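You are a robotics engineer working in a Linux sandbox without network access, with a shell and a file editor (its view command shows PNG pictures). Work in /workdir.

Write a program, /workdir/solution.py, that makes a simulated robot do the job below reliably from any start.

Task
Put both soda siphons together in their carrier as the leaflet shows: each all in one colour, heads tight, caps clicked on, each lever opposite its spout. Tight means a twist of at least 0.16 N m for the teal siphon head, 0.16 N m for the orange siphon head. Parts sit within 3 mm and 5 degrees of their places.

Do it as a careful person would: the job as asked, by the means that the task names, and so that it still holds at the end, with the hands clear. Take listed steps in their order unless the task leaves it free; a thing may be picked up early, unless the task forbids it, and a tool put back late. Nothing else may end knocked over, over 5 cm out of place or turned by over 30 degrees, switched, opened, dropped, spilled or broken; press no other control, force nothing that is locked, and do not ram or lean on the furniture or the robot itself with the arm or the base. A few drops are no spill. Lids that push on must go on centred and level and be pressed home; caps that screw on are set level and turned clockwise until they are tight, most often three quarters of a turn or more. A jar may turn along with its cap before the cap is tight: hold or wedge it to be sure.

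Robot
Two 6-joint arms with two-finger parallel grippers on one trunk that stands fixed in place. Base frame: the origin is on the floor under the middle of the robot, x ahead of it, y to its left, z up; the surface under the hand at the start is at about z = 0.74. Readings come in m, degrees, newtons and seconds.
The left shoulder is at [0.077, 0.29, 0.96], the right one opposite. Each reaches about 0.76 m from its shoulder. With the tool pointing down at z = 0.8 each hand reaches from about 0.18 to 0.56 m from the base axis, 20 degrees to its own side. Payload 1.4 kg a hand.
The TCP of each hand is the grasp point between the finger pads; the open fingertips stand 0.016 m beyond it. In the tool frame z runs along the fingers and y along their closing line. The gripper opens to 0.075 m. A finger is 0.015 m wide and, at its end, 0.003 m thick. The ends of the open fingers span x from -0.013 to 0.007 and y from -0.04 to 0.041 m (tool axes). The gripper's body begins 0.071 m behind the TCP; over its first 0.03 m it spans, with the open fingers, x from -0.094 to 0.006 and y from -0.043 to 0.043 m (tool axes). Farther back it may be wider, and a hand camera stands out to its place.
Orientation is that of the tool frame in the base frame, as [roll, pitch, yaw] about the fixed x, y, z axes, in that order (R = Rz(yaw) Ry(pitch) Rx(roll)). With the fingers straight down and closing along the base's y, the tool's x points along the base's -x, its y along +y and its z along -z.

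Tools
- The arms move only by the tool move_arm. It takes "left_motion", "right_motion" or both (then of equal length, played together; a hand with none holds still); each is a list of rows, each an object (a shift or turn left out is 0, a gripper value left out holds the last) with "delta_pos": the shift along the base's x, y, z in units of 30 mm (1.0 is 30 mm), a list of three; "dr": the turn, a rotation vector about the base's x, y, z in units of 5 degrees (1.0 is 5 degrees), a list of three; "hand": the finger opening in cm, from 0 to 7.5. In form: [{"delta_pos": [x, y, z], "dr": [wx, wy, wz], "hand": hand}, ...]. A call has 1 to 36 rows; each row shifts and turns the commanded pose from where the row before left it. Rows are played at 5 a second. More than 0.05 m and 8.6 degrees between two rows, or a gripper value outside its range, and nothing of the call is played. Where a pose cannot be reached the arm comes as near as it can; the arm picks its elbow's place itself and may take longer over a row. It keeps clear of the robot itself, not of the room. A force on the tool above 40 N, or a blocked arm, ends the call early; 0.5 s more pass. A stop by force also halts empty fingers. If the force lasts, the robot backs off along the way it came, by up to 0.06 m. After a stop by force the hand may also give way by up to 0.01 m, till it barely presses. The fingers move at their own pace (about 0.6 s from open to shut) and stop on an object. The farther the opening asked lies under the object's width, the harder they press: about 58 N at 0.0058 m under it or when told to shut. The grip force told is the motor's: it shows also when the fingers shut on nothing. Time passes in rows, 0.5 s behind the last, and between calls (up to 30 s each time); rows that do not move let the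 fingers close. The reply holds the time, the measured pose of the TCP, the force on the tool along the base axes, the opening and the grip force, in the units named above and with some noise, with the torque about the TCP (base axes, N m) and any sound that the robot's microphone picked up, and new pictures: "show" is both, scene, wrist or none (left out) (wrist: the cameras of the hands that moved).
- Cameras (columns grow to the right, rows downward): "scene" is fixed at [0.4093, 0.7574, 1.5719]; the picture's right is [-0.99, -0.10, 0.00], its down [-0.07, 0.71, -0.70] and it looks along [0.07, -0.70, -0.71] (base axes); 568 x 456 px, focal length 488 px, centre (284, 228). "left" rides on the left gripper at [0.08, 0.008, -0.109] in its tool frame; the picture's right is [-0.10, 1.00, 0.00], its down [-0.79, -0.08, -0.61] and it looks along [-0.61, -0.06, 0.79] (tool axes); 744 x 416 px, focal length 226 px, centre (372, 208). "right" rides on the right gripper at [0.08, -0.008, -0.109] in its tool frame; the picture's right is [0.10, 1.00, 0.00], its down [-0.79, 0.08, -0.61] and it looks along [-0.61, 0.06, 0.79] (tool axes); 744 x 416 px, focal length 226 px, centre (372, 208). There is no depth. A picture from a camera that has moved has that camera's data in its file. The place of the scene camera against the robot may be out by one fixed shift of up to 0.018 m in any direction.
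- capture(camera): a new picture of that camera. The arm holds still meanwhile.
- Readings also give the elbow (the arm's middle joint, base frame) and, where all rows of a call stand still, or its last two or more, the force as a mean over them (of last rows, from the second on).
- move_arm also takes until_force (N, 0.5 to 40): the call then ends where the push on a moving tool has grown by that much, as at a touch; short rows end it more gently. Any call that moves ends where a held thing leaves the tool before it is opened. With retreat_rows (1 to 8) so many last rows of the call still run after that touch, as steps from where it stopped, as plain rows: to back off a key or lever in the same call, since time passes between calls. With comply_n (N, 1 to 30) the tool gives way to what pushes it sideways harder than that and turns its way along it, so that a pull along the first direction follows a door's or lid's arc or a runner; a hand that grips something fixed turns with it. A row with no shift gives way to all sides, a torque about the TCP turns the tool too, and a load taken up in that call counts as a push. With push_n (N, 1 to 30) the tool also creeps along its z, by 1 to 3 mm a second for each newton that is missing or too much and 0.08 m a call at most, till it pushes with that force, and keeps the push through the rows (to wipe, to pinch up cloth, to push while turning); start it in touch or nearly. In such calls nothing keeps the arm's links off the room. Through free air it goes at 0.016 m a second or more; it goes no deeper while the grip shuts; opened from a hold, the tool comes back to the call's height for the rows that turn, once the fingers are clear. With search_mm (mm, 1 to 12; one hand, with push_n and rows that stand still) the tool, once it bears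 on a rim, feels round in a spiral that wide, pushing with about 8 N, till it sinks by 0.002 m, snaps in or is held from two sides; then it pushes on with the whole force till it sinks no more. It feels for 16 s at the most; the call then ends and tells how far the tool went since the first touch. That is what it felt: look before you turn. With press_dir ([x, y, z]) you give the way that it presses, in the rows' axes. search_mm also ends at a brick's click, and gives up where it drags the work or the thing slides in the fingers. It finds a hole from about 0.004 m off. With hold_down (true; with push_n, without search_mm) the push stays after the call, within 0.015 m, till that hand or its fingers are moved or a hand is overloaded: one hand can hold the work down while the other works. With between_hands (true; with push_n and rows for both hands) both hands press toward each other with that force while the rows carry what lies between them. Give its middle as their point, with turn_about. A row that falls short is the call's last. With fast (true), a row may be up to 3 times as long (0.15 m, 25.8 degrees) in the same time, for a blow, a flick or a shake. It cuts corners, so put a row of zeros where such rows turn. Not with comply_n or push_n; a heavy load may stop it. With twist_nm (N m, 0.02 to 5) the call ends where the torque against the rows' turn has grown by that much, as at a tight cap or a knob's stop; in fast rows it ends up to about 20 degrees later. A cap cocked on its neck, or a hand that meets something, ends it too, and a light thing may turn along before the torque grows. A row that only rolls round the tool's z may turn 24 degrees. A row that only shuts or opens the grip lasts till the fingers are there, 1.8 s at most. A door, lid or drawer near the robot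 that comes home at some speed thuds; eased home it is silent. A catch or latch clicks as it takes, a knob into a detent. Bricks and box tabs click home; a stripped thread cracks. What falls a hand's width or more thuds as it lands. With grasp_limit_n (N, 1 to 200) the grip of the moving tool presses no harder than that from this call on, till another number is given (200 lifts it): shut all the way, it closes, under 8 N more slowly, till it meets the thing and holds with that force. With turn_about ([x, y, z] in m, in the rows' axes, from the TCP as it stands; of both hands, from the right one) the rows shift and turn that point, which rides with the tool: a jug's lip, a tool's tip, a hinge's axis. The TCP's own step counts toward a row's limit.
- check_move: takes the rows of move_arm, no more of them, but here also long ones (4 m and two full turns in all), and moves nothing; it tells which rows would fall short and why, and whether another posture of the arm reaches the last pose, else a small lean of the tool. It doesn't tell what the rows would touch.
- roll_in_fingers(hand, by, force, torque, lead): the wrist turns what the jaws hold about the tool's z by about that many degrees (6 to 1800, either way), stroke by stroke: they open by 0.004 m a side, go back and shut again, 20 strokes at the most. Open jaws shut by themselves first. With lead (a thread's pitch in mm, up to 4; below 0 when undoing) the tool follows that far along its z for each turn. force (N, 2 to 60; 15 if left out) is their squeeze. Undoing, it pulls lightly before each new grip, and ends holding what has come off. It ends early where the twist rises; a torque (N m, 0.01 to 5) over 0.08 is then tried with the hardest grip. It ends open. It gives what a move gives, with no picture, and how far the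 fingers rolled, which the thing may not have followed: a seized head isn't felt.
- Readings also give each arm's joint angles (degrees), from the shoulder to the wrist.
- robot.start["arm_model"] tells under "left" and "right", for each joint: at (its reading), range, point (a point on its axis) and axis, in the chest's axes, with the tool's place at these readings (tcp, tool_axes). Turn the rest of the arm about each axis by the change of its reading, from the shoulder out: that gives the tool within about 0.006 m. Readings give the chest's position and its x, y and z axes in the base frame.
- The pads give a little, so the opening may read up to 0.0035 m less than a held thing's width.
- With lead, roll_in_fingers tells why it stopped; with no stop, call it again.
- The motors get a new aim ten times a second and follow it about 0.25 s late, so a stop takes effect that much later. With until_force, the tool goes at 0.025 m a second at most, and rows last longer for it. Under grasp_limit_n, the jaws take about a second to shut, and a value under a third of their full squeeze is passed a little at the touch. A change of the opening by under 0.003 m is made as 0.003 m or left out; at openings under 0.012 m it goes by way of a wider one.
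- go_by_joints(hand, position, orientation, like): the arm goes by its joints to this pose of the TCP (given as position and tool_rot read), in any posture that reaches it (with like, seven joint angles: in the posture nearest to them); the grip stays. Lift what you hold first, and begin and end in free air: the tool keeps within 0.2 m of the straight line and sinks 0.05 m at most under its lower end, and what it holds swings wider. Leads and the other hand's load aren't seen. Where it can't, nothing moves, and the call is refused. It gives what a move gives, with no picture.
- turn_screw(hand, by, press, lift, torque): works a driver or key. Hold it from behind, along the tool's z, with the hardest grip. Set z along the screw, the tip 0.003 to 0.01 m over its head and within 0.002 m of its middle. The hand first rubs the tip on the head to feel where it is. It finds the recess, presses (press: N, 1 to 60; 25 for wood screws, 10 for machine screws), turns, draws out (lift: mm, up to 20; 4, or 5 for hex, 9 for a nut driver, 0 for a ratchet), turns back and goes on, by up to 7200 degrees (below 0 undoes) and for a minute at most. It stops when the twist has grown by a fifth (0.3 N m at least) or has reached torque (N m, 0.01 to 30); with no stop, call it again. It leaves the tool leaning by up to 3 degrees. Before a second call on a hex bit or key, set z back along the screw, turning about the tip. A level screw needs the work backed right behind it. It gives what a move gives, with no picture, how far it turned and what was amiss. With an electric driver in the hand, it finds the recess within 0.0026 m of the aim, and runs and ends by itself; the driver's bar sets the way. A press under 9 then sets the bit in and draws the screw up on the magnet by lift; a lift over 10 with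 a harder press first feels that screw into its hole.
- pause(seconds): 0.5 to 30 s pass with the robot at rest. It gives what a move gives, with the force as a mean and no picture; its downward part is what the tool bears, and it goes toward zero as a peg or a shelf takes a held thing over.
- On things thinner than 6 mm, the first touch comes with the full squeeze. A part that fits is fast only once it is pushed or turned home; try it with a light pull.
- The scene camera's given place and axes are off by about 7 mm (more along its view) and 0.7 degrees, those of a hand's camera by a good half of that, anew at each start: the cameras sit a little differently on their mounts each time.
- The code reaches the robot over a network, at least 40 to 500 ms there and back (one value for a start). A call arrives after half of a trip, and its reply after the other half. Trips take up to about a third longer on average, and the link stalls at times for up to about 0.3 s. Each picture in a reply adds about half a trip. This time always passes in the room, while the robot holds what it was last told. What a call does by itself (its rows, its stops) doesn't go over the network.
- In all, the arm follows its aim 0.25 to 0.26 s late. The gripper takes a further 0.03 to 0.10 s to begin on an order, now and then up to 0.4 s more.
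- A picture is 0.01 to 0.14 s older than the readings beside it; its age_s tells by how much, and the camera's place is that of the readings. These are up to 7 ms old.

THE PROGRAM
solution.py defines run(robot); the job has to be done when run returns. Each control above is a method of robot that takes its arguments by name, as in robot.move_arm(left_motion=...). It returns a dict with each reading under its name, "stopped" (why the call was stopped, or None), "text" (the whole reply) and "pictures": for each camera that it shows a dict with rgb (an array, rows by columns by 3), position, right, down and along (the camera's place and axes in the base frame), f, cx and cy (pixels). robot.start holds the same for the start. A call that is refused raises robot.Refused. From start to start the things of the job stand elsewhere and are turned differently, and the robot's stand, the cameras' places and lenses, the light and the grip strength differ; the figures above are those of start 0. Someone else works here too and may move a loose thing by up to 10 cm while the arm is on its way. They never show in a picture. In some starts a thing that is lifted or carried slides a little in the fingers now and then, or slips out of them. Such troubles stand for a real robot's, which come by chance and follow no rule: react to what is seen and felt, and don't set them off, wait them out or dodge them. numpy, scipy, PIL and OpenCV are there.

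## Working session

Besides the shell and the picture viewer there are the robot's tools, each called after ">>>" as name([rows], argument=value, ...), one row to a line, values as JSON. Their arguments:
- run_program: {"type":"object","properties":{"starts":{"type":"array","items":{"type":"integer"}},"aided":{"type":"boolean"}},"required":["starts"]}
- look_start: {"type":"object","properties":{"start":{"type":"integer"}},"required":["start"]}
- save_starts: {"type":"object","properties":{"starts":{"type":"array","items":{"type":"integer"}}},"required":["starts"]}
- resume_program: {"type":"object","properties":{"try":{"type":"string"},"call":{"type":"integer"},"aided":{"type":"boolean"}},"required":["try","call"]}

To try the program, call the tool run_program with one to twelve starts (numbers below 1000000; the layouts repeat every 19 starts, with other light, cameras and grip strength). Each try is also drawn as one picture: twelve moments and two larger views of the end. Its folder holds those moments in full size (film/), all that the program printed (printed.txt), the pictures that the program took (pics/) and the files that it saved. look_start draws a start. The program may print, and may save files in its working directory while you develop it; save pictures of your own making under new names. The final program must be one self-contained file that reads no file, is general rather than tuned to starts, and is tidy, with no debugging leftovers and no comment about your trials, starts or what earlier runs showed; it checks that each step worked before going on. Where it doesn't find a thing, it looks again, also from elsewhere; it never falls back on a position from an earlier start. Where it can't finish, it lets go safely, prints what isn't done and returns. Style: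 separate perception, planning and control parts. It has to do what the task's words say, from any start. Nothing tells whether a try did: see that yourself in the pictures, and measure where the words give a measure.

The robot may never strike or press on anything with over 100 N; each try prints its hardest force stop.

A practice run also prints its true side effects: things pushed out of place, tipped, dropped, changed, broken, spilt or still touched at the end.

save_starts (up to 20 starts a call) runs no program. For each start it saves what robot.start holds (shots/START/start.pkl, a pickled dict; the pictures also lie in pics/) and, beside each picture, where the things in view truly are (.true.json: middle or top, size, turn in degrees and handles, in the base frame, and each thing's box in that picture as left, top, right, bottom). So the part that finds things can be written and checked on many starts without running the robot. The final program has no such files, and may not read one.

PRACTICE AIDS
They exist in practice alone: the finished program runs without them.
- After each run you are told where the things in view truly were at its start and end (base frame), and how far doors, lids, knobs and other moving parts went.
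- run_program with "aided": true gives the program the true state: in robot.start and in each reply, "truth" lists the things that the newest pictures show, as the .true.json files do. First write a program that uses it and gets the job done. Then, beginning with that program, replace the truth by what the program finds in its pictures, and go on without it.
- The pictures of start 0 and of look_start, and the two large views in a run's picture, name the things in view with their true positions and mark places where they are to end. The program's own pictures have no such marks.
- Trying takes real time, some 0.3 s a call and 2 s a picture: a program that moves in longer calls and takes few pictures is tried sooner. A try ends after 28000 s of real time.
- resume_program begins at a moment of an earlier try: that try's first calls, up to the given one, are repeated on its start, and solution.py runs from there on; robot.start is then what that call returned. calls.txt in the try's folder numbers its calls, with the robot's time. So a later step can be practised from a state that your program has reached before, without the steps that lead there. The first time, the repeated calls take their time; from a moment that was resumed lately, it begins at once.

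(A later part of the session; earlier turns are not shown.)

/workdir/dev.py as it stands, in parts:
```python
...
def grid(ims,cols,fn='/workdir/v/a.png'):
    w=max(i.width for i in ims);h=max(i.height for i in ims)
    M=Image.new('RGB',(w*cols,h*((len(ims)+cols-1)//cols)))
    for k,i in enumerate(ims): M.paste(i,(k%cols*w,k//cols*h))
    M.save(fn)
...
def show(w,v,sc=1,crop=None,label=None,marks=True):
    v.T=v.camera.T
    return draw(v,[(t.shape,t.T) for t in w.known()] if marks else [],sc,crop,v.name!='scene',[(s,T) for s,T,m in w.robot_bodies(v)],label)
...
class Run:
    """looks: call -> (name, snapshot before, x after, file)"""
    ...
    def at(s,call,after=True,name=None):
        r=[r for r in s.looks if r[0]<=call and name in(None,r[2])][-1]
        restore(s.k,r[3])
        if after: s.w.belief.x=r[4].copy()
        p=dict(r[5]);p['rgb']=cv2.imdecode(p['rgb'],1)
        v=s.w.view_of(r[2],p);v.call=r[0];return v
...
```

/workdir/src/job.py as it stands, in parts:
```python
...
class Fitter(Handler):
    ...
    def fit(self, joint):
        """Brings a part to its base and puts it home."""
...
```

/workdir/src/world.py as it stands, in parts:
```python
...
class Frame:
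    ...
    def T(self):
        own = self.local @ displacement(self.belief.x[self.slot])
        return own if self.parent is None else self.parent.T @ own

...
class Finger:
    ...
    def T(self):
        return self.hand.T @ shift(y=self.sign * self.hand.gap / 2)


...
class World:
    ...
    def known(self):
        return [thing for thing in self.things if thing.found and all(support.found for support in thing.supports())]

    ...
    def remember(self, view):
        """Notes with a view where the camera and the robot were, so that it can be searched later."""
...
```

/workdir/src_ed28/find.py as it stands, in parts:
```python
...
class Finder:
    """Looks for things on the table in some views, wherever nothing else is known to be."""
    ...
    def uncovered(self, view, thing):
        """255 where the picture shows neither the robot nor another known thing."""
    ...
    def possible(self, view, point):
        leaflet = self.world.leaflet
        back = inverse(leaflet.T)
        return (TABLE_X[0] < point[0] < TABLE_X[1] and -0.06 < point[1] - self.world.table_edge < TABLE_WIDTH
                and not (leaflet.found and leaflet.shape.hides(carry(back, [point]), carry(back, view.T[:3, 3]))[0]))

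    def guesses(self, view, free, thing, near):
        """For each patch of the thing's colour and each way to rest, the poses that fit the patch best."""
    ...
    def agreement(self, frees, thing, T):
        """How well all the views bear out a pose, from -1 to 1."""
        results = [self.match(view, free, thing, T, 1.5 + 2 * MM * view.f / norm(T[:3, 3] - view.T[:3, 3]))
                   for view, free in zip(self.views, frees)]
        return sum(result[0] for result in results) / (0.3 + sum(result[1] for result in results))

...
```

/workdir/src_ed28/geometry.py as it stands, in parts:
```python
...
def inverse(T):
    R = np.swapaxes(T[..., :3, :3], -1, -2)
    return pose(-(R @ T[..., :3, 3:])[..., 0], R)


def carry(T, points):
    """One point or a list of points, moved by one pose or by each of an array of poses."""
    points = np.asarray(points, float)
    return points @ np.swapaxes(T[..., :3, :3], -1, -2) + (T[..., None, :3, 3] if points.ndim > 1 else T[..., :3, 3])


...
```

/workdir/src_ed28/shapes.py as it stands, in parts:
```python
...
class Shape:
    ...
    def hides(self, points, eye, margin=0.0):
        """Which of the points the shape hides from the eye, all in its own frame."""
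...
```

```bash
cd /workdir && cat src/plan.py
```

```text
# ======================================================================================
# Planning: free space
# ======================================================================================

PARKED = np.array([0, -20, 105, 55, 0, 0]) * DEG


def balls(points, radius):
    return np.column_stack([points, np.full(len(points), radius)])


# The arm as balls (middle, radius); parts far from the fingertips are given some room to spare.
LINK_BALLS = [(joint, balls(np.linspace(a, b, 2 + int(norm(np.subtract(b, a)) / 35)) * MM, (radius + 8) * MM))
              for joint, a, b, radius in RODS]
BODY_BALLS = np.vstack([balls(thin_out(np.minimum(PALM.skin, (9, 9, -0.071)), 0.018), 9 * MM), balls(thin_out(CAMERA_BODY.skin, 0.009), 3 * MM)])
FINGER_SKIN = FINGERS[1].skin
FINGER_BALLS = np.vstack([balls(thin_out(FINGER_SKIN[FINGER_SKIN[:, 2] > -0.015], 0.004), 0),
                          balls(thin_out(FINGER_SKIN[FINGER_SKIN[:, 2] <= -0.015], 0.012), 3 * MM)])


def hand_balls(gap):
    """The hand's balls at one gap of its fingers, or at each of many."""
    finger = FINGER_BALLS + np.multiply.outer(gap, [(0, 0.5, 0, 0)])
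    return np.concatenate([np.broadcast_to(BODY_BALLS, np.shape(gap) + BODY_BALLS.shape), finger, finger * (1, -1, 1, 1)], -2)


def off_table(tool, gap):
    """A pose of the tool, raised if need be so that the fingertips keep off the table."""
    lowest = carry(tool, hand_balls(gap)[len(BODY_BALLS):, :3])[:, 2].min()
    return shift(z=max(TABLE + 5 * MM - lowest, 0)) @ tool


def room_distance(points):
    """The distance to the table and the robot's own stand."""
    x, y, z = np.moveaxis(points, -1, 0)
    stand = np.max([x - 0.17, abs(y) - 0.45, z - 0.885], 0)
    return np.min([z - TABLE, stand, np.hypot(x + 0.07, y) - 0.06], 0)


def obstacles_for(world, hand, but=()):
    """The wall and the things that a hand doesn't carry, as (shape, pose, margin)."""
    return [(WALL, shift(y=world.table_edge), 0)] + [(thing.shape, thing.T, 0.01 if thing is world.leaflet else 0)
                                                     for thing in world.known() if thing not in but and not thing.rides_on(hand)]


def clearance(hand, readings, gap, obstacles, load=None):
    """How far the arm and its load keep from everything at each of these readings, up to 4 cm."""
    frames, groups = hand.frames(readings), [*LINK_BALLS, (6, hand_balls(gap))]
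    if load is not None:
        groups.append((6, balls(carry(inverse(hand.T) @ load.T, thin_out(load.shape.skin, 0.008)), 0)))
    points = np.hstack([carry(frames[:, joint], own[..., :3]) for joint, own in groups])
    radii = np.hstack([own[..., 3] + np.zeros((len(frames), 1)) for _, own in groups])
    gaps = np.minimum(room_distance(points) - radii, 0.04)
    for shape, T, margin in obstacles:
        offsets = points - carry(T, shape.middle)
        near = np.einsum('...i,...i', offsets, offsets) < (shape.radius + margin + radii + gaps) ** 2
        if near.any():
            gaps[near] = np.minimum(gaps[near], shape.distance(carry(inverse(T), points[near])) - radii[near] - margin)
    return gaps.min(1)


def ramp(room, ample):
    """A cost that is 0 where there is ample room, and 1 where there is none."""
    return np.maximum(1 - room / ample, 0) ** 2


def strain(readings, margin=3 * DEG):
    """How awkward postures are; infinite out of reach."""
    room = np.nan_to_num(np.minimum(readings - JOINT_LOW, JOINT_HIGH - readings), nan=0.0)
    cost = (2 * ramp(room, 25 * DEG) + 8 * ramp(room, 9 * DEG)).sum(-1) + (readings[..., 4] / (80 * DEG)) ** 2 + 9 * ramp(room[..., 4], 33 * DEG)
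    return np.where(room.min(-1) > margin, cost, np.inf)


def span(a, b):
    """About how far the hand travels between two postures."""
    return norm((b - a) * (0.55, 0.55, 0.45, 0.27, 0.22, 0.12), axis=-1)


def find_route(world, hand, goal, gap):
    """Postures that lead from the present one to the goal by free straight lines, or None."""
    obstacles, load = obstacles_for(world, hand) + world.other(hand).bodies(), world.load_of(hand)
    ends = np.array([hand.reading, goal])
    at_ends = clearance(hand, ends, gap, obstacles, load)
    if clearance(hand, ends[1:], gap, world.other(hand).bodies())[0] < 0:
        return None

    def free(a, b, ample):
        path = np.linspace(a, b, 2 + int(span(a, b) / 0.012))
        need = np.minimum((at_ends[:, None] - 2 * MM + 8 * ample * span(ends[:, None], path)).min(0), ample)
        return (clearance(hand, path, gap, obstacles, load) >= need).all()

    tools = hand.frames(ends)[:, 6]
    inward = unit((hand.foot.T[:3, 3] - tools[:, :3, 3]) * (1, 1, 0))
    nodes = np.vstack([ends, *(hand.readings_for(pose(back * inward + up * UP) @ tools)
                               for up in (0.04, 0.1, 0.18) for back in (0, 0.08, 0.18)),
                       *(ends - (0, lift * DEG, 0, 0, 0, 0) for lift in (12, 30))])
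    centres = np.vstack([ends, (ends.mean(0) + PARKED) / 2])
    for extra, ample in ((0, 0.025), (25, 0.025), (10, 0.012)):
        nodes = np.vstack([nodes, world.chance.normal(np.repeat(centres, extra, 0), 18 * DEG)])
        nodes = np.vstack([ends, nodes[2:][np.isfinite(strain(nodes[2:]))]])
        lengths, checked = span(nodes[:, None], nodes) + 0.05, set()
        while True:
            distances, before = dijkstra(lengths, indices=1, return_predecessors=True)
            if np.isinf(distances[0]):
                break
            chain = [0]
            while chain[-1] != 1:
                chain.append(before[chain[-1]])
            blocked = next((pair for pair in zip(chain, chain[1:])
                            if pair not in checked and (checked.add(pair) or not free(*nodes[list(pair)], ample))), None)
            if blocked is None:
                return nodes[chain[1:]]
            lengths[blocked] = lengths[blocked[::-1]] = np.inf
    return None


def parking_posture(world, hand):
    """A posture drawn back from the work, and turned outward as far as the wall leaves room."""
    postures = PARKED + np.outer(np.arange(30, -6, -5) * DEG * np.sign(FEET[hand.side][1]), np.eye(6)[0])
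    return postures[np.argmax(np.minimum(clearance(hand, postures, 0.075, obstacles_for(world, hand)), 0.022))]


def find_viewpoint(world, hand, points, across=None, also_clear=(), nearest=0.19, least_drop=0.0, varied=False):
    """A posture from which the hand's camera has the points in plain sight, best square to the direction `across`.

    If `varied`, it isn't always the same one.
    """
    target, mount = points.mean(0), inverse(hand.T) @ hand.camera.T
    bearing, drop, distance, aside = np.array(list(itertools.product(
        np.arange(-120, 121, 12) * DEG, np.array([15, 27, 40, 55, 70]) * DEG, nearest * np.array([1, 1.25, 1.6, 2.1]),
        np.array([-30, 0, 30]) * DEG))).T
    sights = np.column_stack([np.cos(bearing) * np.cos(drop), np.sin(bearing) * np.cos(drop), -np.sin(drop)])
    tools = tool_pose(target - distance[:, None] * sights, bearing + aside, 75 * DEG - drop) @ pose(-mount[:3, 3])
    readings = hand.readings_for(tools)
    costs = strain(readings) / 2 + 2 * distance / nearest + span(hand.reading, readings) + abs(aside) / 2 + drop
    costs += 12 * np.maximum(least_drop - drop, 0) + varied * world.chance.normal(0, 0.7, len(costs))
    if across is not None:
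        costs += 6 * (sights @ across) ** 2
    bodies = obstacles_for(world, hand) + world.other(hand).bodies()
    opaque = [(shape, T, margin) for shape, T, margin in bodies if shape.distance(carry(inverse(T), points)).min() > 3 * MM]
    for k in np.argsort(costs)[:min(300, np.isfinite(costs).sum())]:
        eye = (tools[k] @ mount)[:3, 3]
        hidden = np.any([shape.hides(carry(inverse(T), points), carry(inverse(T), eye), margin) for shape, T, margin in opaque], 0)
        if hidden.mean() < 0.3 and clearance(hand, readings[[k]], hand.gap, bodies + list(also_clear))[0] > 0.02:
            return readings[k]
    return None


# ======================================================================================
# Planning: grasps, and places to take hold anew
# ======================================================================================

# Bands to grip, the better one first: the heights that the fingers keep between, the width, and
# the z on the pads at which the part's axis passes (all in mm).
BANDS = {'bottle': [(118, 137, 31.6, 3)], 'seal': [(7.5, 15, 27, 10)], 'tube': [(131, 142, 18, 9), (95, 126, 8, 12)],
         'head': [(38, 47, 33.2, 9), (6, 29, 41.4, 6), (49, 55.5, 25.2, 10)], 'pin': [(21, 32, 15.6, 10), (3, 19, 11.6, 10)],
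         'cap': [(4, 22, 33, 6), (2, 15, 33, 10)]}
SPINS, LEANS = np.arange(0, 360, 15) * DEG, np.arange(-180, 180, 7.5) * DEG
FLATS = SPINS[1::2]  # a cap has twelve flats; held by its corners, it may roll between the fingers
OPENING, PINCH_OPENING, PINCH_RISE = 0.016, 0.011, 0.04


def gap_for(width):
    """How far the fingers are open as they come down on a part; slim ones topple easily and get more room."""
    return np.maximum(width + OPENING, 0.04)


@functools.cache
def grasps_of(kind):
    """The ways to hold a kind of part: the tool's poses in the part's frame, the widths, the costs, and which are firm."""
    shape, grasps = part_shape(kind, ''), []
    spins = SPINS[:1 if kind in ROUND else None]
    firm = np.isin(spins, FLATS) | (kind != 'cap')
    tip = np.array([(FINGER_NEAR, 0, 16), (-4.4, 0, 16), (-9.7, 0, 12), (-16, 0, 3)]) * MM
    for (rank, band), lean in itertools.product(enumerate(BANDS[kind]), LEANS):
        low, high, width, depth = np.multiply(band, MM)
        G = tool_pose((0, 0, 0), 0, lean) @ shift(MM, 0, -depth)
        heights = carry(G, tip)[:, 2]
        G = shift(z=low - heights.min() if abs(lean) < 91 * DEG else high - heights.max()) @ G
        axis = np.outer(np.arange(low, high, MM / 2), UP)
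        touch = (FINGERS[1].distance(carry(inverse(G), axis) + (0, MM, 0)) < 0).sum() * MM / 2
        spun = turn('z', spins) @ G
        hand = np.vstack([hand_balls(width + 0.004), hand_balls(gap_for(width))[len(BODY_BALLS):]])
        gaps = (shape.distance(carry(spun, hand[:, :3])) - hand[:, 3]).min(1)
        metal = np.min([solid.distance(carry(spun, hand[:, :3])).min(1) for solid in shape.solids[1:]] + [np.ones(len(spun))], 0)
        if touch > 3.5 * MM:
            costs = 0.5 * rank + 3 * MM / touch + ramp(metal, 0.008) + ~firm
            grasps += itertools.compress(zip(spun, itertools.repeat(width), costs, firm), gaps > 1.2 * MM)
    return [np.array(column) for column in zip(*grasps)]


@functools.cache
def surface_of(kind):
    """Spots that lie close together all over a kind of part."""
    shape = part_shape(kind, '')
    cell = min(shape.radius / 22, 2 * MM)
    grid = np.stack(np.meshgrid(*map(np.arange, shape.skin.min(0) - cell, shape.skin.max(0) + cell, [cell] * 3)), -1).reshape(-1, 3)
    spots = grid[abs(shape.distance(grid) - cell / 2) < cell / 2]
    normals = unit(np.column_stack([shape.distance(spots + step) - shape.distance(spots - step) for step in np.eye(3) * MM]))
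    return spots - normals * shape.distance(spots)[:, None]


def pinches(part, tools):
    """Where fingers meet a part if they shut from these poses: both spots, and how far from square the forces are there.

    That is told from how much sooner fingers that are a little bigger meet it than smaller ones.
    """
    spots = surface_of(part.kind)
    x, y, z = np.moveaxis(carry(inverse(tools) @ part.T, spots) / MM, -1, 0).astype(np.float32)
    off_pad = np.max([x - FINGER_NEAR, np.interp(z, *np.array(FINGER)[::-1, :2].T) - x, z - FINGER[0][0]], 0).astype(np.float32)
    reaches = np.array([y, -y]) - 3 * np.maximum(off_pad - np.float32([1, -0.5, -2, -3.5]).reshape(-1, 1, 1, 1), 0) ** 2
    meetings = reaches.max(3)
    weights = np.exp(np.maximum(reaches[1] - meetings[1, ..., None], -9) / 0.3)
    a, b = carry(part.T, weights @ spots / weights.sum(2, keepdims=True))
    offline = np.arccos((unit(a - b) * tools[:, :3, 1]).sum(1).clip(-1, 1))
    return a, b, np.hypot(np.arctan((meetings[:2] - meetings[2:]).max(1) / 3), offline)


def free_spots(world, part):
    """Places on the table, within easy reach, with room for a part and a hand around it."""
    spots = np.array(list(itertools.product(np.arange(0.3, 0.53, 0.025), np.arange(max(-0.5, world.table_edge + 0.12), 0.45, 0.025),
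                                             [TABLE + 0.01])))
    room = np.min([thing.shape.distance(carry(inverse(thing.T), spots)) for thing in world.known() if thing is not part], 0)
    chosen = []
    for k in np.argsort(-np.minimum(room, 0.12) + 0.01 * abs(spots[:, 1])):
        if room[k] > part.shape.radius / 2 + 0.035 and all(norm(spots[k] - other) > 0.07 for other in chosen):
            chosen.append(spots[k])
    return chosen[:12]


def table_poses(world, part):
    """For each free spot and way to rest there, the poses of the part that look alike."""
    rests = []
    for lean, spins in RESTS[part.kind]:
        if lean == 0 or part.kind in ('head', 'tube') or part.upset and part.T[2, 2] < math.cos(lean * DEG) + 0.5:
            yaws = SPINS[:1] if lean == 0 and part.kind in ROUND else SPINS[::2]
            rests += [turn('z', yaw) @ resting(part.shape, lean, spin) for spin in spins or [0] for yaw in yaws]
    return [shift(*spot[:2]) @ rest @ alike(part) for spot in free_spots(world, part) for rest in rests]


def alike(part):
    return turn('z', SPINS[:None if part.kind in ROUND else 1])


def in_the_way(world, hand, part):
    """What a hand has to keep clear of when it takes a part or puts it down, with the other arm drawn back."""
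    other = world.other(hand)
    return obstacles_for(world, hand, [part]) + [(shape, T, margin + 0.02) for shape, T, margin in other.bodies(parking_posture(world, other))]


class Leg:
    """One hand at one place of a part: the part's pose, the tool's pose on it, and the width there."""

    def __init__(self, hand, place, grasp, width, rise, at_goal=False, firm=False, makeshift=False):
        self.hand, self.place, self.grasp, self.width, self.rise = hand, place, grasp, width, rise
        self.at_goal, self.firm, self.makeshift = at_goal, firm, makeshift
        self.gap = width + PINCH_OPENING if makeshift else gap_for(width)
        self.shaky = False  # so poor a makeshift that the part, unless it would topple, had better be raked nearer

    @property
    def tool(self):
        return self.place @ self.grasp

    def crowding(self, part, obstacles, least=2 * MM):
        """A cost for how near the hand comes to things on its way down and up, and its fingers to spouts and levers."""
        readings = self.hand.readings_for(shift(z=np.linspace(0.004, self.rise, 5)) @ self.tool)
        obstacles = [*obstacles, (part.shape, self.place, -MM if self.makeshift else -3 * MM)]
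        room = min(clearance(self.hand, readings, self.gap, obstacles))
        metal = [carry(T, solid.skin) for shape, T, _ in obstacles for solid in shape.solids
                 if solid.colour == 'steel' and norm(T[:3, 3] - self.tool[:3, 3]) < 0.16]
        if metal and room > least:
            tools = shift(z=np.arange(0, self.rise, 3 * MM)) @ self.tool
            room = min(room, *(finger.distance(carry(inverse(tools @ shift(y=sign * self.gap / 2)), np.vstack(metal))).min() - MM
                               for sign, finger in FINGERS.items()))
        return 3 * ramp(room, 0.008) if room > least else math.inf


def awkwardness(hand, tools, rises, margin=3 * DEG):
    """The mean strain at tool poses and so high above them."""
    costs = strain(hand.readings_for(tools), margin)
    near = np.isfinite(costs)
    costs[near] += strain(hand.readings_for(shift(z=np.broadcast_to(rises, len(tools))[near]) @ tools[near]), margin)
    return costs / 2


def rate_pinches(hand, part, tools, obstacles):
    """Centres makeshift grasps on the part; gives them with their widths and costs. Those that won't do cost much, so they can be bettered."""
    a, b, skews = pinches(part, tools)
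    middles, closing = (a + b) / 2, tools[:, :3, 1]
    tools = tools @ shift(y=((middles - tools[:, :3, 3]) * closing).sum(1))
    widths = ((a - b) * closing).sum(1)
    gaps = widths + PINCH_OPENING
    costs = ((skews / (15 * DEG)) ** 4).mean(0) + (norm(middles - part.middle, axis=1) + widths) / part.shape.radius
    rooms = [clearance(hand, np.nan_to_num(hand.readings_for(shift(z=2 * MM) @ tools)), gaps, obstacles)]
    for height in (0.003, 0.01, 0.02):
        fingers = carry(inverse(part.T) @ shift(z=height) @ tools, hand_balls(gaps)[:, len(BODY_BALLS):, :3])
        rooms.append(part.shape.distance(fingers).min(1) + 2 * MM)
    costs += sum(3 * ramp(room, 0.008) + 2 * np.maximum(0.004 - room, 0) / MM for room in rooms) + 4 * (gaps / 0.07) ** 6
    return tools, widths, costs + 3 * closing[:, 2] ** 2 + 0.6 * awkwardness(hand, tools, PINCH_RISE)


def makeshift_leg(world, part, also_clear=()):
    """A way to pinch a part that lies too awkwardly for a proper grasp, or None. The best of many chance tries are varied in rounds."""
    chance, options, pad = world.chance, [], shift(MM, 0, -0.011)
    spots = carry(part.T, surface_of(part.kind))
    for hand in world.hands.values():
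        obstacles = [*in_the_way(world, hand, part), *also_clear]
        bearings, tilts, rolls = chance.uniform((-70, 0, -120), (70, 90, 120), (40000, 3)).T * DEG
        tools = tool_pose(chance.choice(spots, len(tilts)), heading(part.middle - hand.foot.T[:3, 3]) + bearings, tilts, rolls) @ pad
        for kept in (80, 50, 40, 30, 20, 10, 10, 10):
            above = carry(tools, BODY_BALLS[::4, :3])[..., 2].min(1) > TABLE
            tools = tools[above & np.isfinite(awkwardness(hand, tools, PINCH_RISE))][:2400]
            if not len(tools):
                break
            rated = (rate_pinches(hand, part, own, obstacles) for own in np.array_split(tools, 1 + len(tools) // 100))
            tools, widths, costs = map(np.concatenate, zip(*rated))
            best = np.argsort(costs)[:kept]
            legs = [Leg(hand, part.T, inverse(part.T) @ tools[k], widths[k], PINCH_RISE, makeshift=True) for k in best[:3]]
            options += [(cost + leg.crowding(part, obstacles), leg) for cost, leg in zip(costs[best], legs)]
            changes = chance.normal(0, six(1.5 * MM, 3 * DEG), (15, len(best), 6)) * np.linspace(0, 1.5, 15)[:, None, None]
            tools = np.tile(tools[best], (15, 1, 1)) @ inverse(pad) @ displacement(changes.reshape(-1, 6)) @ pad
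    cost, leg = min(options, key=lambda option: option[0], default=(math.inf, None))
    if cost < 90:
        leg.shaky = cost > 7 and part.kind not in ROUND
        return leg
    return None


class Transfer:
    """The ways to bring a part from where it is (station 0) to its goal (station 1), perhaps by stations on the table.

    For `fitting`, the goal must be reached with a firm hold.
    """
    REGRASP = 4.0

    def __init__(self, world, part, goals, rises, tables=(), also_clear=(), fitting=False):
        self.part, self.hands = part, list(world.hands.values())
        self.obstacles = {hand: [*in_the_way(world, hand, part), *also_clear] for hand in self.hands}
        self.grasps, self.widths, grasp_costs, self.firm = grasps_of(part.kind)
        self.held, self.total = None, math.inf
        if part.parent in self.hands:
            self.grasps = np.concatenate([self.grasps, [inverse(part.T) @ part.parent.T]])
            self.widths, self.firm = np.append(self.widths, part.parent.gap), np.append(self.firm, part.firm)
            grasp_costs = np.append(grasp_costs, 0)
            self.held = 2 * (len(self.grasps) - 1) + self.hands.index(part.parent)
        stations = [(part.T @ alike(part))[:None if self.held is None else 0], goals, *tables]
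        self.places, self.stations = np.concatenate(stations), np.repeat(range(len(stations)), [len(own) for own in stations])
        self.rises = np.append(rises, np.full(len(tables), 0.045))[self.stations]

        ups = self.places[:, 2, :3]
        slant, pitch = ups @ self.grasps[:, :3, 1].T, ups @ self.grasps[:, :3, 2].T
        camera_low = self.places[:, 2, 3:] + ups @ carry(self.grasps, (0.09, 0, -0.102)).T
        likely = (abs(slant) < np.where(abs(ups[:, 2:]) < 0.99, 0.75, 0.2)) & (camera_low > TABLE + 0.005) & (self.lowest() > TABLE - 2 * MM)
        likely[:, -1] |= self.held is not None
        likely[self.stations == 1] &= self.firm | (not fitting)
        place, grasp = np.nonzero(likely & (pitch < 0.1))
        costs = grasp_costs[grasp] / 2 + 5 * slant[place, grasp] ** 2 + 0.4 * (1 + pitch[place, grasp])
        strains = np.vstack([np.column_stack([
            awkwardness(hand, self.places[p] @ self.grasps[g], self.rises[p], (4 if self.held is None else 2) * DEG) for hand in self.hands])
            for p, g in np.array_split(np.array([place, grasp]), 1 + len(place) // 20000, axis=1)])
        costs = costs[:, None] + strains * np.where(self.stations[place, None] == 1, 1.3, 0.8)
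        edge, side = np.nonzero(np.isfinite(costs))
        self.place, self.hold, self.cost = place[edge], 2 * grasp[edge] + side, costs[edge, side]
        self.station, self.checked = self.stations[self.place], np.zeros(len(edge), bool)

    def lowest(self):
        """How low the open hand comes at each place with each grasp."""
        levels, level = np.unique(self.places[:, 2].round(5), axis=0, return_inverse=True)
        own = hand_balls(gap_for(self.widths))
        points = carry(self.grasps, own[..., :3])
        return np.array([(points @ row[:3] - own[..., 3]).min(1) + row[3] for row in levels])[level.ravel()]

    def leg(self, edge):
        place, (grasp, side) = self.place[edge], divmod(self.hold[edge], 2)
        return Leg(self.hands[side], self.places[place], self.grasps[grasp], self.widths[grasp], self.rises[place],
                   at_goal=self.station[edge] == 1, firm=self.firm[grasp])

    def check(self, edge):
        leg = self.leg(edge)
        self.cost[edge] += leg.crowding(self.part, self.obstacles[leg.hand], 0 if self.hold[edge] == self.held else 2 * MM)
        self.checked[edge] = True

    def easiest_take(self):
        """The easiest way to get hold of the part where it is, or None."""
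        edges = np.nonzero(self.station == 0)[0]
        while np.isfinite(self.cost[edges]).any():
            edge = edges[self.cost[edges].argmin()]
            if self.checked[edge]:
                return self.leg(edge)
            self.check(edge)
        return None

    def best_leg(self):
        """What to do next on the cheapest way: where to take the part, or where to put it if it is held."""
        while True:
            left = np.full(self.stations.max() + 2, np.inf)
            left[1] = 0
            for _ in range(4):
                putting, onward = self.cost + left[self.station], np.full(2 * len(self.grasps), np.inf)
                np.minimum.at(onward, self.hold, putting)
                taking = np.where(self.hold == self.held, np.inf, self.cost + onward[self.hold] + self.REGRASP)
                np.minimum.at(left, self.station, taking)
            chain, options = [], np.nonzero(self.station == 0 if self.held is None else self.hold == self.held)[0]
            holding = self.held is not None
            while not (chain and self.station[chain[-1]] == 1):
                totals = (self.cost + left[self.station] if holding else taking)[options]
                if not np.isfinite(totals).any() or len(chain) > 10:
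                    return None
                chain.append(options[totals.argmin()])
                if not self.checked[chain[-1]]:
                    ranked = options[np.argsort(totals)[:np.isfinite(totals).sum()]]
                    for edge in ranked[~self.checked[ranked]][:6]:
                        self.check(edge)
                    break
                options = np.nonzero(self.station == self.station[chain[-1]] if holding else self.hold == self.hold[chain[-1]])[0]
                holding = not holding
            else:
                self.total = sum(self.cost[chain])
                return self.leg(chain[0])


def any_take(world, part, also_clear=()):
    """A way to get hold of a part on the table, a proper one if there is one; or None."""
    return (Transfer(world, part, part.T[None], (0.045, 0.045), also_clear=also_clear).easiest_take()
            or makeshift_leg(world, part, also_clear))


def rake_line(world, part):
    """Where a tube's foot starts behind a part, and where it ends, to draw the part toward an arm and into the open."""
    middle = np.append(carry(part.T, part.shape.solids[0].skin).mean(0)[:2], TABLE + 0.009)
    others, options = [thing for thing in world.known() if thing is not part and not isinstance(thing.parent, Hand)], []
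    for way in turn('z', SPINS)[:, :3, 0]:
        behind = middle - np.outer(np.arange(0, 0.1, MM), way)
        start = behind[part.shape.distance(carry(inverse(part.T), behind)) < 0.018][-1]
        end = middle + 0.055 * way
        line = np.linspace(start, end + 0.02 * way, 12)
        room = min(thing.shape.distance(carry(inverse(thing.T), line)).min() for thing in others)
        reach = min(norm(end - hand.foot.T[:3, 3]) for hand in world.hands.values())
        options.append((reach + norm(start - middle) + 0.3 * ramp(room, 0.05), start, end))
    return min(options, key=lambda option: option[0])[1:]


def rake_poses(start, end):
    """Poses of a tube with its foot at the start of a line, upright or leaning ahead."""
    leans = pose(start) @ turn('z', heading(end - start)) @ turn('y', np.array([0, 6, 12]) * DEG)
    return (leans[:, None] @ turn('z', SPINS)).reshape(-1, 4, 4)


def next_leg(world, part, goals, rises):
    """The next leg of a part's way to be fitted; straight to the goal unless that is too awkward."""
    direct = Transfer(world, part, goals, rises, fitting=True)
    if direct.held is None and direct.easiest_take() is None:
        return None
    leg = direct.best_leg()
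    tables = table_poses(world, part) if direct.total > Transfer.REGRASP + 2 else []
    return Transfer(world, part, goals, rises, tables, fitting=True).best_leg() if tables else leg


# ======================================================================================
# Planning: turning a head on its bottle
# ======================================================================================

class Sweep:
    """A hand that grips a head from the side, just above its spout, and swings about its axis between two bearings."""
    LEAN, LOWEST, OPEN = 75 * DEG, 0.041, 0.047

    def __init__(self, head, hand, first=0.0, last=0.0):
        self.head, self.hand, self.first, self.last = head, hand, first, last

    def tool(self, bearing, lift=0.0):
        grasp = tool_pose((0, 0, 0), 0, self.LEAN) @ shift(MM, 0, -0.009)
        height = self.LOWEST + lift - carry(grasp, (FINGER_NEAR * MM, 0, 0.016))[2]
        return pose(self.head.T[:3, 3]) @ turn('z', bearing) @ shift(z=height) @ grasp

    def bearing(self):
        return heading(self.hand.T[:2, 2])


def find_sweep(world, head):
    """The widest easy swing that either hand can make about a head, or None."""
    bearings, options = np.arange(110, -111, -5) * DEG, []
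    for hand in world.hands.values():
        sweep = Sweep(head, hand)
        readings = hand.readings_for(sweep.tool(bearings, -0.004))
        costs = np.maximum(strain(readings), strain(hand.readings_for(sweep.tool(bearings, 0.035))))
        reached = np.isfinite(costs)
        if reached.any():
            room = clearance(hand, readings[reached], Sweep.OPEN, obstacles_for(world, hand, [head]))
            costs[reached] += np.where(room > 0.012, 0, np.inf)
        for first, steps in itertools.product(range(len(bearings)), range(6, 25)):
            if first + steps < len(bearings):
                worst = costs[first:first + steps + 1].max()
                options.append((steps / 24 - 0.2 * worst - 1.5 * max(worst - 0.8, 0), hand, bearings[first], bearings[first + steps]))
    worth, *sweep = max(options, key=lambda option: option[0])
    return Sweep(head, *sweep) if np.isfinite(worth) else None
```

```bash
cd /workdir && cat dev.py sub.py build.py; cat src/shapes.py | sed -n 60,139p; cat t94.py t93.py
```

```text
import pickle,sys,json,os,time,glob
for _n in 'geometry shapes parts view world find plan control job'.split():
    exec(compile(open(f'/workdir/src/{_n}.py').read(),f'/workdir/src/{_n}.py','exec'))
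_s=open('/workdir/src/debug.py').read()
exec(_s[_s.index('def mmdeg'):_s.index('class Spy')])
from PIL import Image,ImageDraw
np.set_printoptions(precision=2,suppress=True,linewidth=170)
def draw(view,items,sc=2,crop=None,rot=True,block=(),label=None,count=400):
    im=Image.fromarray(np.clip(view.rgb,0,255).astype(np.uint8))
    l,t,r,b=[int(v) for v in (crop if crop is not None else (0,0,*view.size))]
    im=im.crop((l,t,r,b)).resize((int((r-l)*sc),int((b-t)*sc)),Image.BICUBIC);d=ImageDraw.Draw(im)
    os_=[Outline(view,s,T,count=count) for s,T in items]
    if os_: drop_hidden(view,os_,[(s,T,0) for s,T in list(items)+list(block)])
    for o in os_:
        for u,rim in zip(o.pixels,o.rim):
            x,y=(u+0.5-[l,t])*sc
            d.rectangle((x-.5,y-.5,x+.5,y+.5),fill=(0,255,0) if rim else (0,120,255))
    im=im.rotate(180) if rot else im
    if label is not None: ImageDraw.Draw(im).text((3,3),str(label),fill=(255,255,0))
    return im
def grid(ims,cols,fn='/workdir/v/a.png'):
    w=max(i.width for i in ims);h=max(i.height for i in ims)
    M=Image.new('RGB',(w*cols,h*((len(ims)+cols-1)//cols)))
    for k,i in enumerate(ims): M.paste(i,(k%cols*w,k//cols*h))
    M.save(fn)
def around(view,X,r):
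    u,z=view.project(np.array(X));k=r*view.f/z
    return (u[0]-k,u[1]-k,u[0]+k,u[1]+k),k
def loadpic(png):
    j=json.load(open(png[:-4]+'.json'));j['rgb']=np.array(Image.open(png).convert('RGB'));return j
def truth_poses(tr):
    out=[]
    for t in tr:
        n=t['name'].split();kind=n[-1];col=n[0] if n[0] in('teal','orange') else None
        c=np.array(t['centre']);yaw=t['yaw']*DEG
        if kind=='leaflet': T=pose([c[0],c[1],TABLE])@turn('z',yaw+math.pi/2)@shift(x=-0.0965)
        elif kind=='carrier': T=pose([c[0],c[1],TABLE])@turn('z',yaw+math.pi/2)
        elif kind=='cap': T=pose([c[0],c[1],TABLE])@turn('z',yaw-math.pi/2)@shift(x=0.015)
        elif kind=='head': T=pose(c)@turn('z',yaw-math.pi/2)@turn('y',math.pi/2)@turn('z',70*DEG)@shift(-0.0155,0,-0.028)
        else: T=pose([c[0],c[1],t['foot_top_z'][0]])@turn('z',yaw)
        out.append((kind,col,T))
    return out
def seed(w,tr,sig=1.0):
    for kind,col,T in truth_poses(tr):
        t=next(t for t in w.things if t.kind==kind and not t.found and col in(None,t.colour))
        if kind=='carrier': w.table_edge=T[1,3]-0.64
        t.reset(T,Thing.SLIDES*sig*(6 if kind in('head','cap') else 1),Thing.SLIDES)
def show(w,v,sc=1,crop=None,label=None,marks=True):
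    v.T=v.camera.T
    return draw(v,[(t.shape,t.T) for t in w.known()] if marks else [],sc,crop,v.name!='scene',[(s,T) for s,T,m in w.robot_bodies(v)],label)
def zoom(w,v,X,r,size=400,label=None,marks=True):
    v.T=v.camera.T;c,k=around(v,X,r);c=[int(x) for x in c];c[2]=c[0]+int(2*k);c[3]=c[1]+int(2*k)
    return show(w,v,size/int(2*k),c,label,marks)
class Stub:
    Refused=ValueError
    def __init__(s,start): s.start=start
class Run:
    """looks: call -> (name, snapshot before, x after, file)"""
    def __init__(s,run):
        run=sorted(glob.glob(f'/workdir/runs/{run}*'))[0].split('/')[-1]
        s.name=run;s.R=list(records(run));s.k=Assembler(Stub(s.R[0][2]));s.w=s.k.world
        s.looks=[r for r in s.R if r[1]=='look']
        s.calls={r[0]:r for r in s.R if r[1]=='call'}
    def at(s,call,after=True,name=None):
        r=[r for r in s.looks if r[0]<=call and name in(None,r[2])][-1]
        restore(s.k,r[3])
        if after: s.w.belief.x=r[4].copy()
        p=dict(r[5]);p['rgb']=cv2.imdecode(p['rgb'],1)
        v=s.w.view_of(r[2],p);v.call=r[0];return v
    def thing(s,name,i=0): return [t for t in s.w.things if name in t.name][i]
import os
os.chdir('/workdir')
def sub(fn,a,b,cnt=1):
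    fn=fn if '/' in fn else f'src/{fn}.py'
    s=open(fn).read()
    assert a in s,(fn,a)
    open(fn,'w').write(s.replace(a,b,cnt))
def span_sub(fn,a,b,new):
    """replace from the start of a up to (not including) b"""
    fn=fn if '/' in fn else f'src/{fn}.py'
    s=open(fn).read();i=s.index(a);j=len(s) if b is None else s.index(b,i+1)
    open(fn,'w').write(s[:i]+new+s[j:])
import sys,json
N='geometry shapes parts view world find plan control job'.split()
final=sys.argv[1:]==['final']
if not final:
    N.append('debug');json.dump({a.split('=')[0]:a.split('=')[1] for a in sys.argv[1:]},open('/workdir/dev.json','w'))
open('/workdir/solution.py','w').write('\n\n'.join(open(f'/workdir/src/{n}.py').read() for n in N))

class Hull:
    """A convex solid, given by its corners in mm."""

    def __init__(self, colour, corners, place=np.eye(4)):
        corners = carry(place, np.array(corners, float) * MM)
        hull = ConvexHull(corners)
        self.colour, self.pieces = colour, [corners]
        self.planes = np.unique(hull.equations.round(6), axis=0)
        edges, skin = [], []
        for i, (face, neighbours) in enumerate(zip(hull.simplices, hull.neighbors)):
            n = 1 + min(int(norm(corners[face] - corners[np.roll(face, 1)], axis=1).max() / 0.005), 110)
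            skin += [corners[face].T @ [u, v, n - u - v] / n for u in range(n + 1) for v in range(n + 1 - u)]
            for k, j in enumerate(neighbours):
                n1, n2 = hull.equations[[i, j], :3]
                if j > i and n1 @ n2 < 0.99999:
                    a, b = corners[np.delete(face, k)]
                    cuts = np.linspace(a, b, 2 + int(norm(b - a) / 0.012))
                    edges += [[s, e, n1, n2] for s, e in zip(cuts, cuts[1:])]
        self.edges = np.array(edges).transpose(1, 0, 2)
        self.skin = np.vstack([corners, thin_out(np.array(skin), 0.004)])

    def distance(self, points):
        return (points @ self.planes[:, :3].T + self.planes[:, 3]).max(-1)


def thin_out(points, cell):
    return points[np.unique((points / cell).round(), axis=0, return_index=True)[1]]


def box(colour, xs, ys, zs, place=np.eye(4)):
    return Hull(colour, list(itertools.product(xs, ys, zs)), place)


def rod(colour, a, b, radius):
    length = norm(np.subtract(b, a))
    return Lathe(colour, [(0, 0), (radius, 0), (radius, length), (0, length)], along(np.multiply(a, MM), np.multiply(b, MM)), 16)


class Shape:
    """Solids, less hollows that are open at the top."""

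    def __init__(self, solids, hollows=()):
        self.solids, self.hollows = solids, hollows
        edges = []
        for solid in solids:
            middles = solid.edges[:2].mean(0)
            buried = [other.distance(middles) < 0.2 * MM for other in solids if other is not solid]
            edges.append(solid.edges[:, ~np.any(buried, 0)] if buried else solid.edges)
        for hollow in hollows:
            rim = hollow.edges[:, (hollow.edges[2, :, 2] > 0.99) ^ (hollow.edges[3, :, 2] > 0.99)]
            rim[2:, :, :2] *= -1
            edges.append(rim)
        self.edges = np.concatenate(edges, 1)
        self.colours = np.array([solid.colour for solid, own in zip([*solids, *hollows], edges) for _ in own[0]])
        skin = np.vstack([solid.skin for solid in solids])
        self.skin = skin[self.distance(skin) > -MM]
        self.middle = (self.skin.min(0) + self.skin.max(0)) / 2
        self.radius = norm(self.skin - self.middle, axis=1).max() + MM

    def distance(self, points):
        gap = np.min([solid.distance(points) for solid in self.solids], 0)
        for hollow in self.hollows:
            gap = np.maximum(gap, -hollow.distance(np.minimum(points, [9, 9, hollow.skin[:, 2].max() - 0.01])))
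        return gap

    def hides(self, points, eye, margin=0.0):
        """Which of the points the shape hides from the eye, all in its own frame."""
        length, rays = norm(eye - points, axis=1), unit(eye - points)
        nearest = ((self.middle - points) * rays).sum(1)
        chord = np.sqrt(np.maximum((self.radius + margin) ** 2 - norm(self.middle - points, axis=1) ** 2 + nearest ** 2, 0))
        t, end = np.maximum(nearest - chord, 0), np.minimum(nearest + chord, length)
        hidden = np.zeros(len(points), bool)
        todo = np.nonzero(t < end)[0]
        while len(todo):
            gap = self.distance(points[todo] + rays[todo] * t[todo, None]) - np.minimum(margin, 0.2 * t[todo])
            hidden[todo[gap < 0]] = True
            t[todo] += np.maximum(gap, 2 * MM)
            todo = todo[(gap >= 0) & (t[todo] < end[todo])]
        return hidden
exec(open('/workdir/dev.py').read())
import re
for d in sorted(glob.glob('runs/035_start*')):
    name=d.split('/')[-1];r=Run(name);L=open(d+'/log.txt').read().split('\n')
    for i,l in enumerate(L):
        if ('SETBACK stopped' in l) or (' trim 12 calls' in l) or (' fingers (0, 20)' in l) or ' fingers (0.032' in l:
            c=int(l.split()[0]); c0=c-2 if 'SETBACK' in l else c-1 if 'fingers' in l else c
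            v=r.at(c0);w=r.w;h=w.hands['right'] if v.name!='left' else w.hands['left']
            h.take(h.joints_in(r.calls[c0][4]));h.gap=r.calls[c0][4][h.side+'_finger_gap']
            own=hand_balls(h.gap);low=carry(h.T,own[:,:3])[:,2]-own[:,3]
            nb=len(BODY_BALLS)
            if low[nb:].min()-TABLE<0.03:
                t=min(w.tubes,key=lambda t:norm(t.middle-h.T[:3,3]))
                tr=[(x['centre'][2],x['tilt']) for x in r.calls[c0][4].get('truth',[]) if 'dip' in x['name'] and x['tilt']>45]
                print(name[4:],c,l[12:60].strip(),f'| fingers low {(low[nb:].min()-TABLE)/MM:.1f} body {(low[:nb].min()-TABLE)/MM:.1f} tilt {angle_between(h.T[:3,2],-UP)/DEG:.0f} tube z {t.middle[2]:.4f} lean {t.lean/DEG:.0f}',tr,r.calls[c0][4][h.side+'_wrist_force'])
exec(open('/workdir/t16.py').read().split('if __na'+'me__')[0])
for k,kind,i in ((14,'cap',1),(3,'head',1),(18,'pin',0),(13,'head',1),(8,'head',1)):
    w=load(k);part=getattr(w,kind+'s')[i];t0=time.time()
    s,e=rake_line(w,part);print(k,part.name,np.round(part.middle,3),np.round(s,3),np.round(e,3),heading(e-s)/DEG)
    tube=min(w.tubes,key=lambda t:norm(t.middle-part.middle))
    leg=next_leg(w,tube,rake_poses(s,e),(0.075,0.045))
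    if leg is None: print('  no leg');continue
    print('  take',leg.hand.side,f'lean {math.degrees(math.acos(-leg.grasp[2,2])):.0f}',leg.grasp[2,3],np.round(leg.hand.readings_for(leg.tool)/DEG),f'{time.time()-t0:.1f}s')
    D=Transfer(w,tube,rake_poses(s,e),(0.075,0.045),fitting=True);D.best_leg();print('  total',D.total)
    E=np.nonzero(D.station==1)[0];E=E[np.argsort(D.cost[E])][:3]
    for e_ in E:
        l=D.leg(e_);print('   goal',f'{D.cost[e_]:.1f} lean {math.degrees(math.acos(-l.grasp[2,2])):.0f} tubelean {angle_between(l.place[:3,2],UP)/DEG:.0f}',np.round(l.hand.readings_for(l.tool)/DEG))
    if k==14:
        T0=part.T
        for d in (0.02,0.03,0.04,0.05,0.06,0.08):
            part.put(pose(unit(e-s)*d)@T0);l=any_take(w,part);print('   ',d,l and (l.makeshift,l.shaky,np.round(l.hand.readings_for(l.tool)/DEG)))
```

```bash
cd /workdir && cat > t95.py <<'E'
exec(open('/workdir/dev.py').read())
r=Run('036_start215');v=r.at(37);w=r.w
print(w.leaflet.T,w.leaflet.found, w.leaflet.middle)
tr=[t for t in r.calls[37][4]['truth'] if 'leaflet' in t['name']];print(tr)
v.T=v.camera.T
pin=w.pins[1];print([p.middle for p in w.pins])
S=w.fit(v,[p for p in w.known() if p is not w.leaflet])
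for t,s in S.items(): print(t.name,round(s.length),round(s.coloured,2),round(s.edged,2))
back=inverse(w.leaflet.T)
print(carry(back,[[0.74,-0.2,0.756]]),carry(back,v.T[:3,3]))
ims=[show(w,v,1.5)]
grid(ims,1)
E
python3 t95.py
```

```text
[[ 0.94 -0.35  0.    0.67]
 [ 0.35  0.94  0.   -0.13]
 [ 0.    0.    1.    0.74]
 [ 0.    0.    0.    1.  ]] True [ 0.74 -0.1   0.87]
[]
[array([ 0.35, -0.17,  0.76]), array([ 0.46, -0.33,  0.76])]
wood carrier 559 1.0 0.6
orange bottle 64 1.0 0.88
brown stand 118 0.92 0.96
white tube 51 1.0 0.82
teal cap 15 1.0 1.0
red seal 45 1.0 0.8
red seal 66 1.0 0.73
brass pin 46 0.19 0.23
[[ 0.03 -0.09  0.02]] [-0.4  -0.03  0.39]
```

View /workdir/v/a.png

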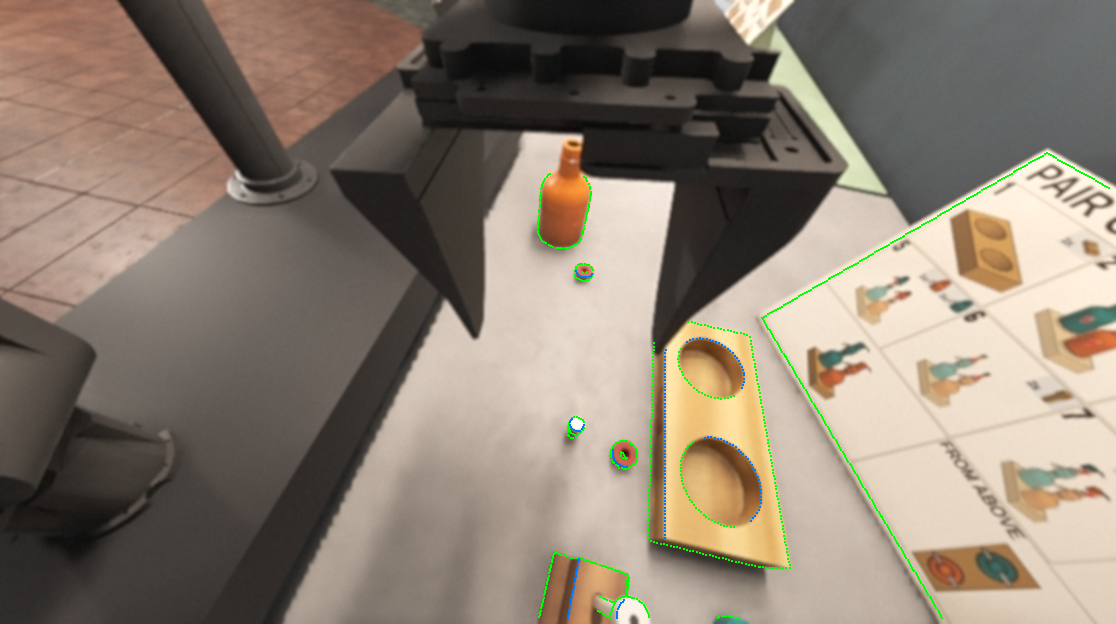

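```bash
cd /workdir && cat > t95.py <<'E'
exec(open('/workdir/dev.py').read())
r=Run('036_start215');w=r.w
for c in (32,34,37):
    v=r.at(c);v.T=v.camera.T;w.remember(v) 
    pin=w.pins[0]
    f=Finder(w,[v]);free=f.uncovered(v,pin)
    G=list(f.guesses(v,free,pin,None))
    print(c,[(np.round(T[:3,3],3),round(f.agreement([free],pin,T),2),f.possible(v,carry(T,pin.shape.middle))) for T in G])
back=inverse(w.leaflet.T)
print(w.leaflet.shape.hides(carry(back,[[0.74,-0.2,0.756]]),carry(back,v.T[:3,3])))
E
python3 t95.py
```

```text
32 []
34 []
37 [(array([ 0.74, -0.2 ,  0.74]), np.float64(0.25), False)]
[ True]
```

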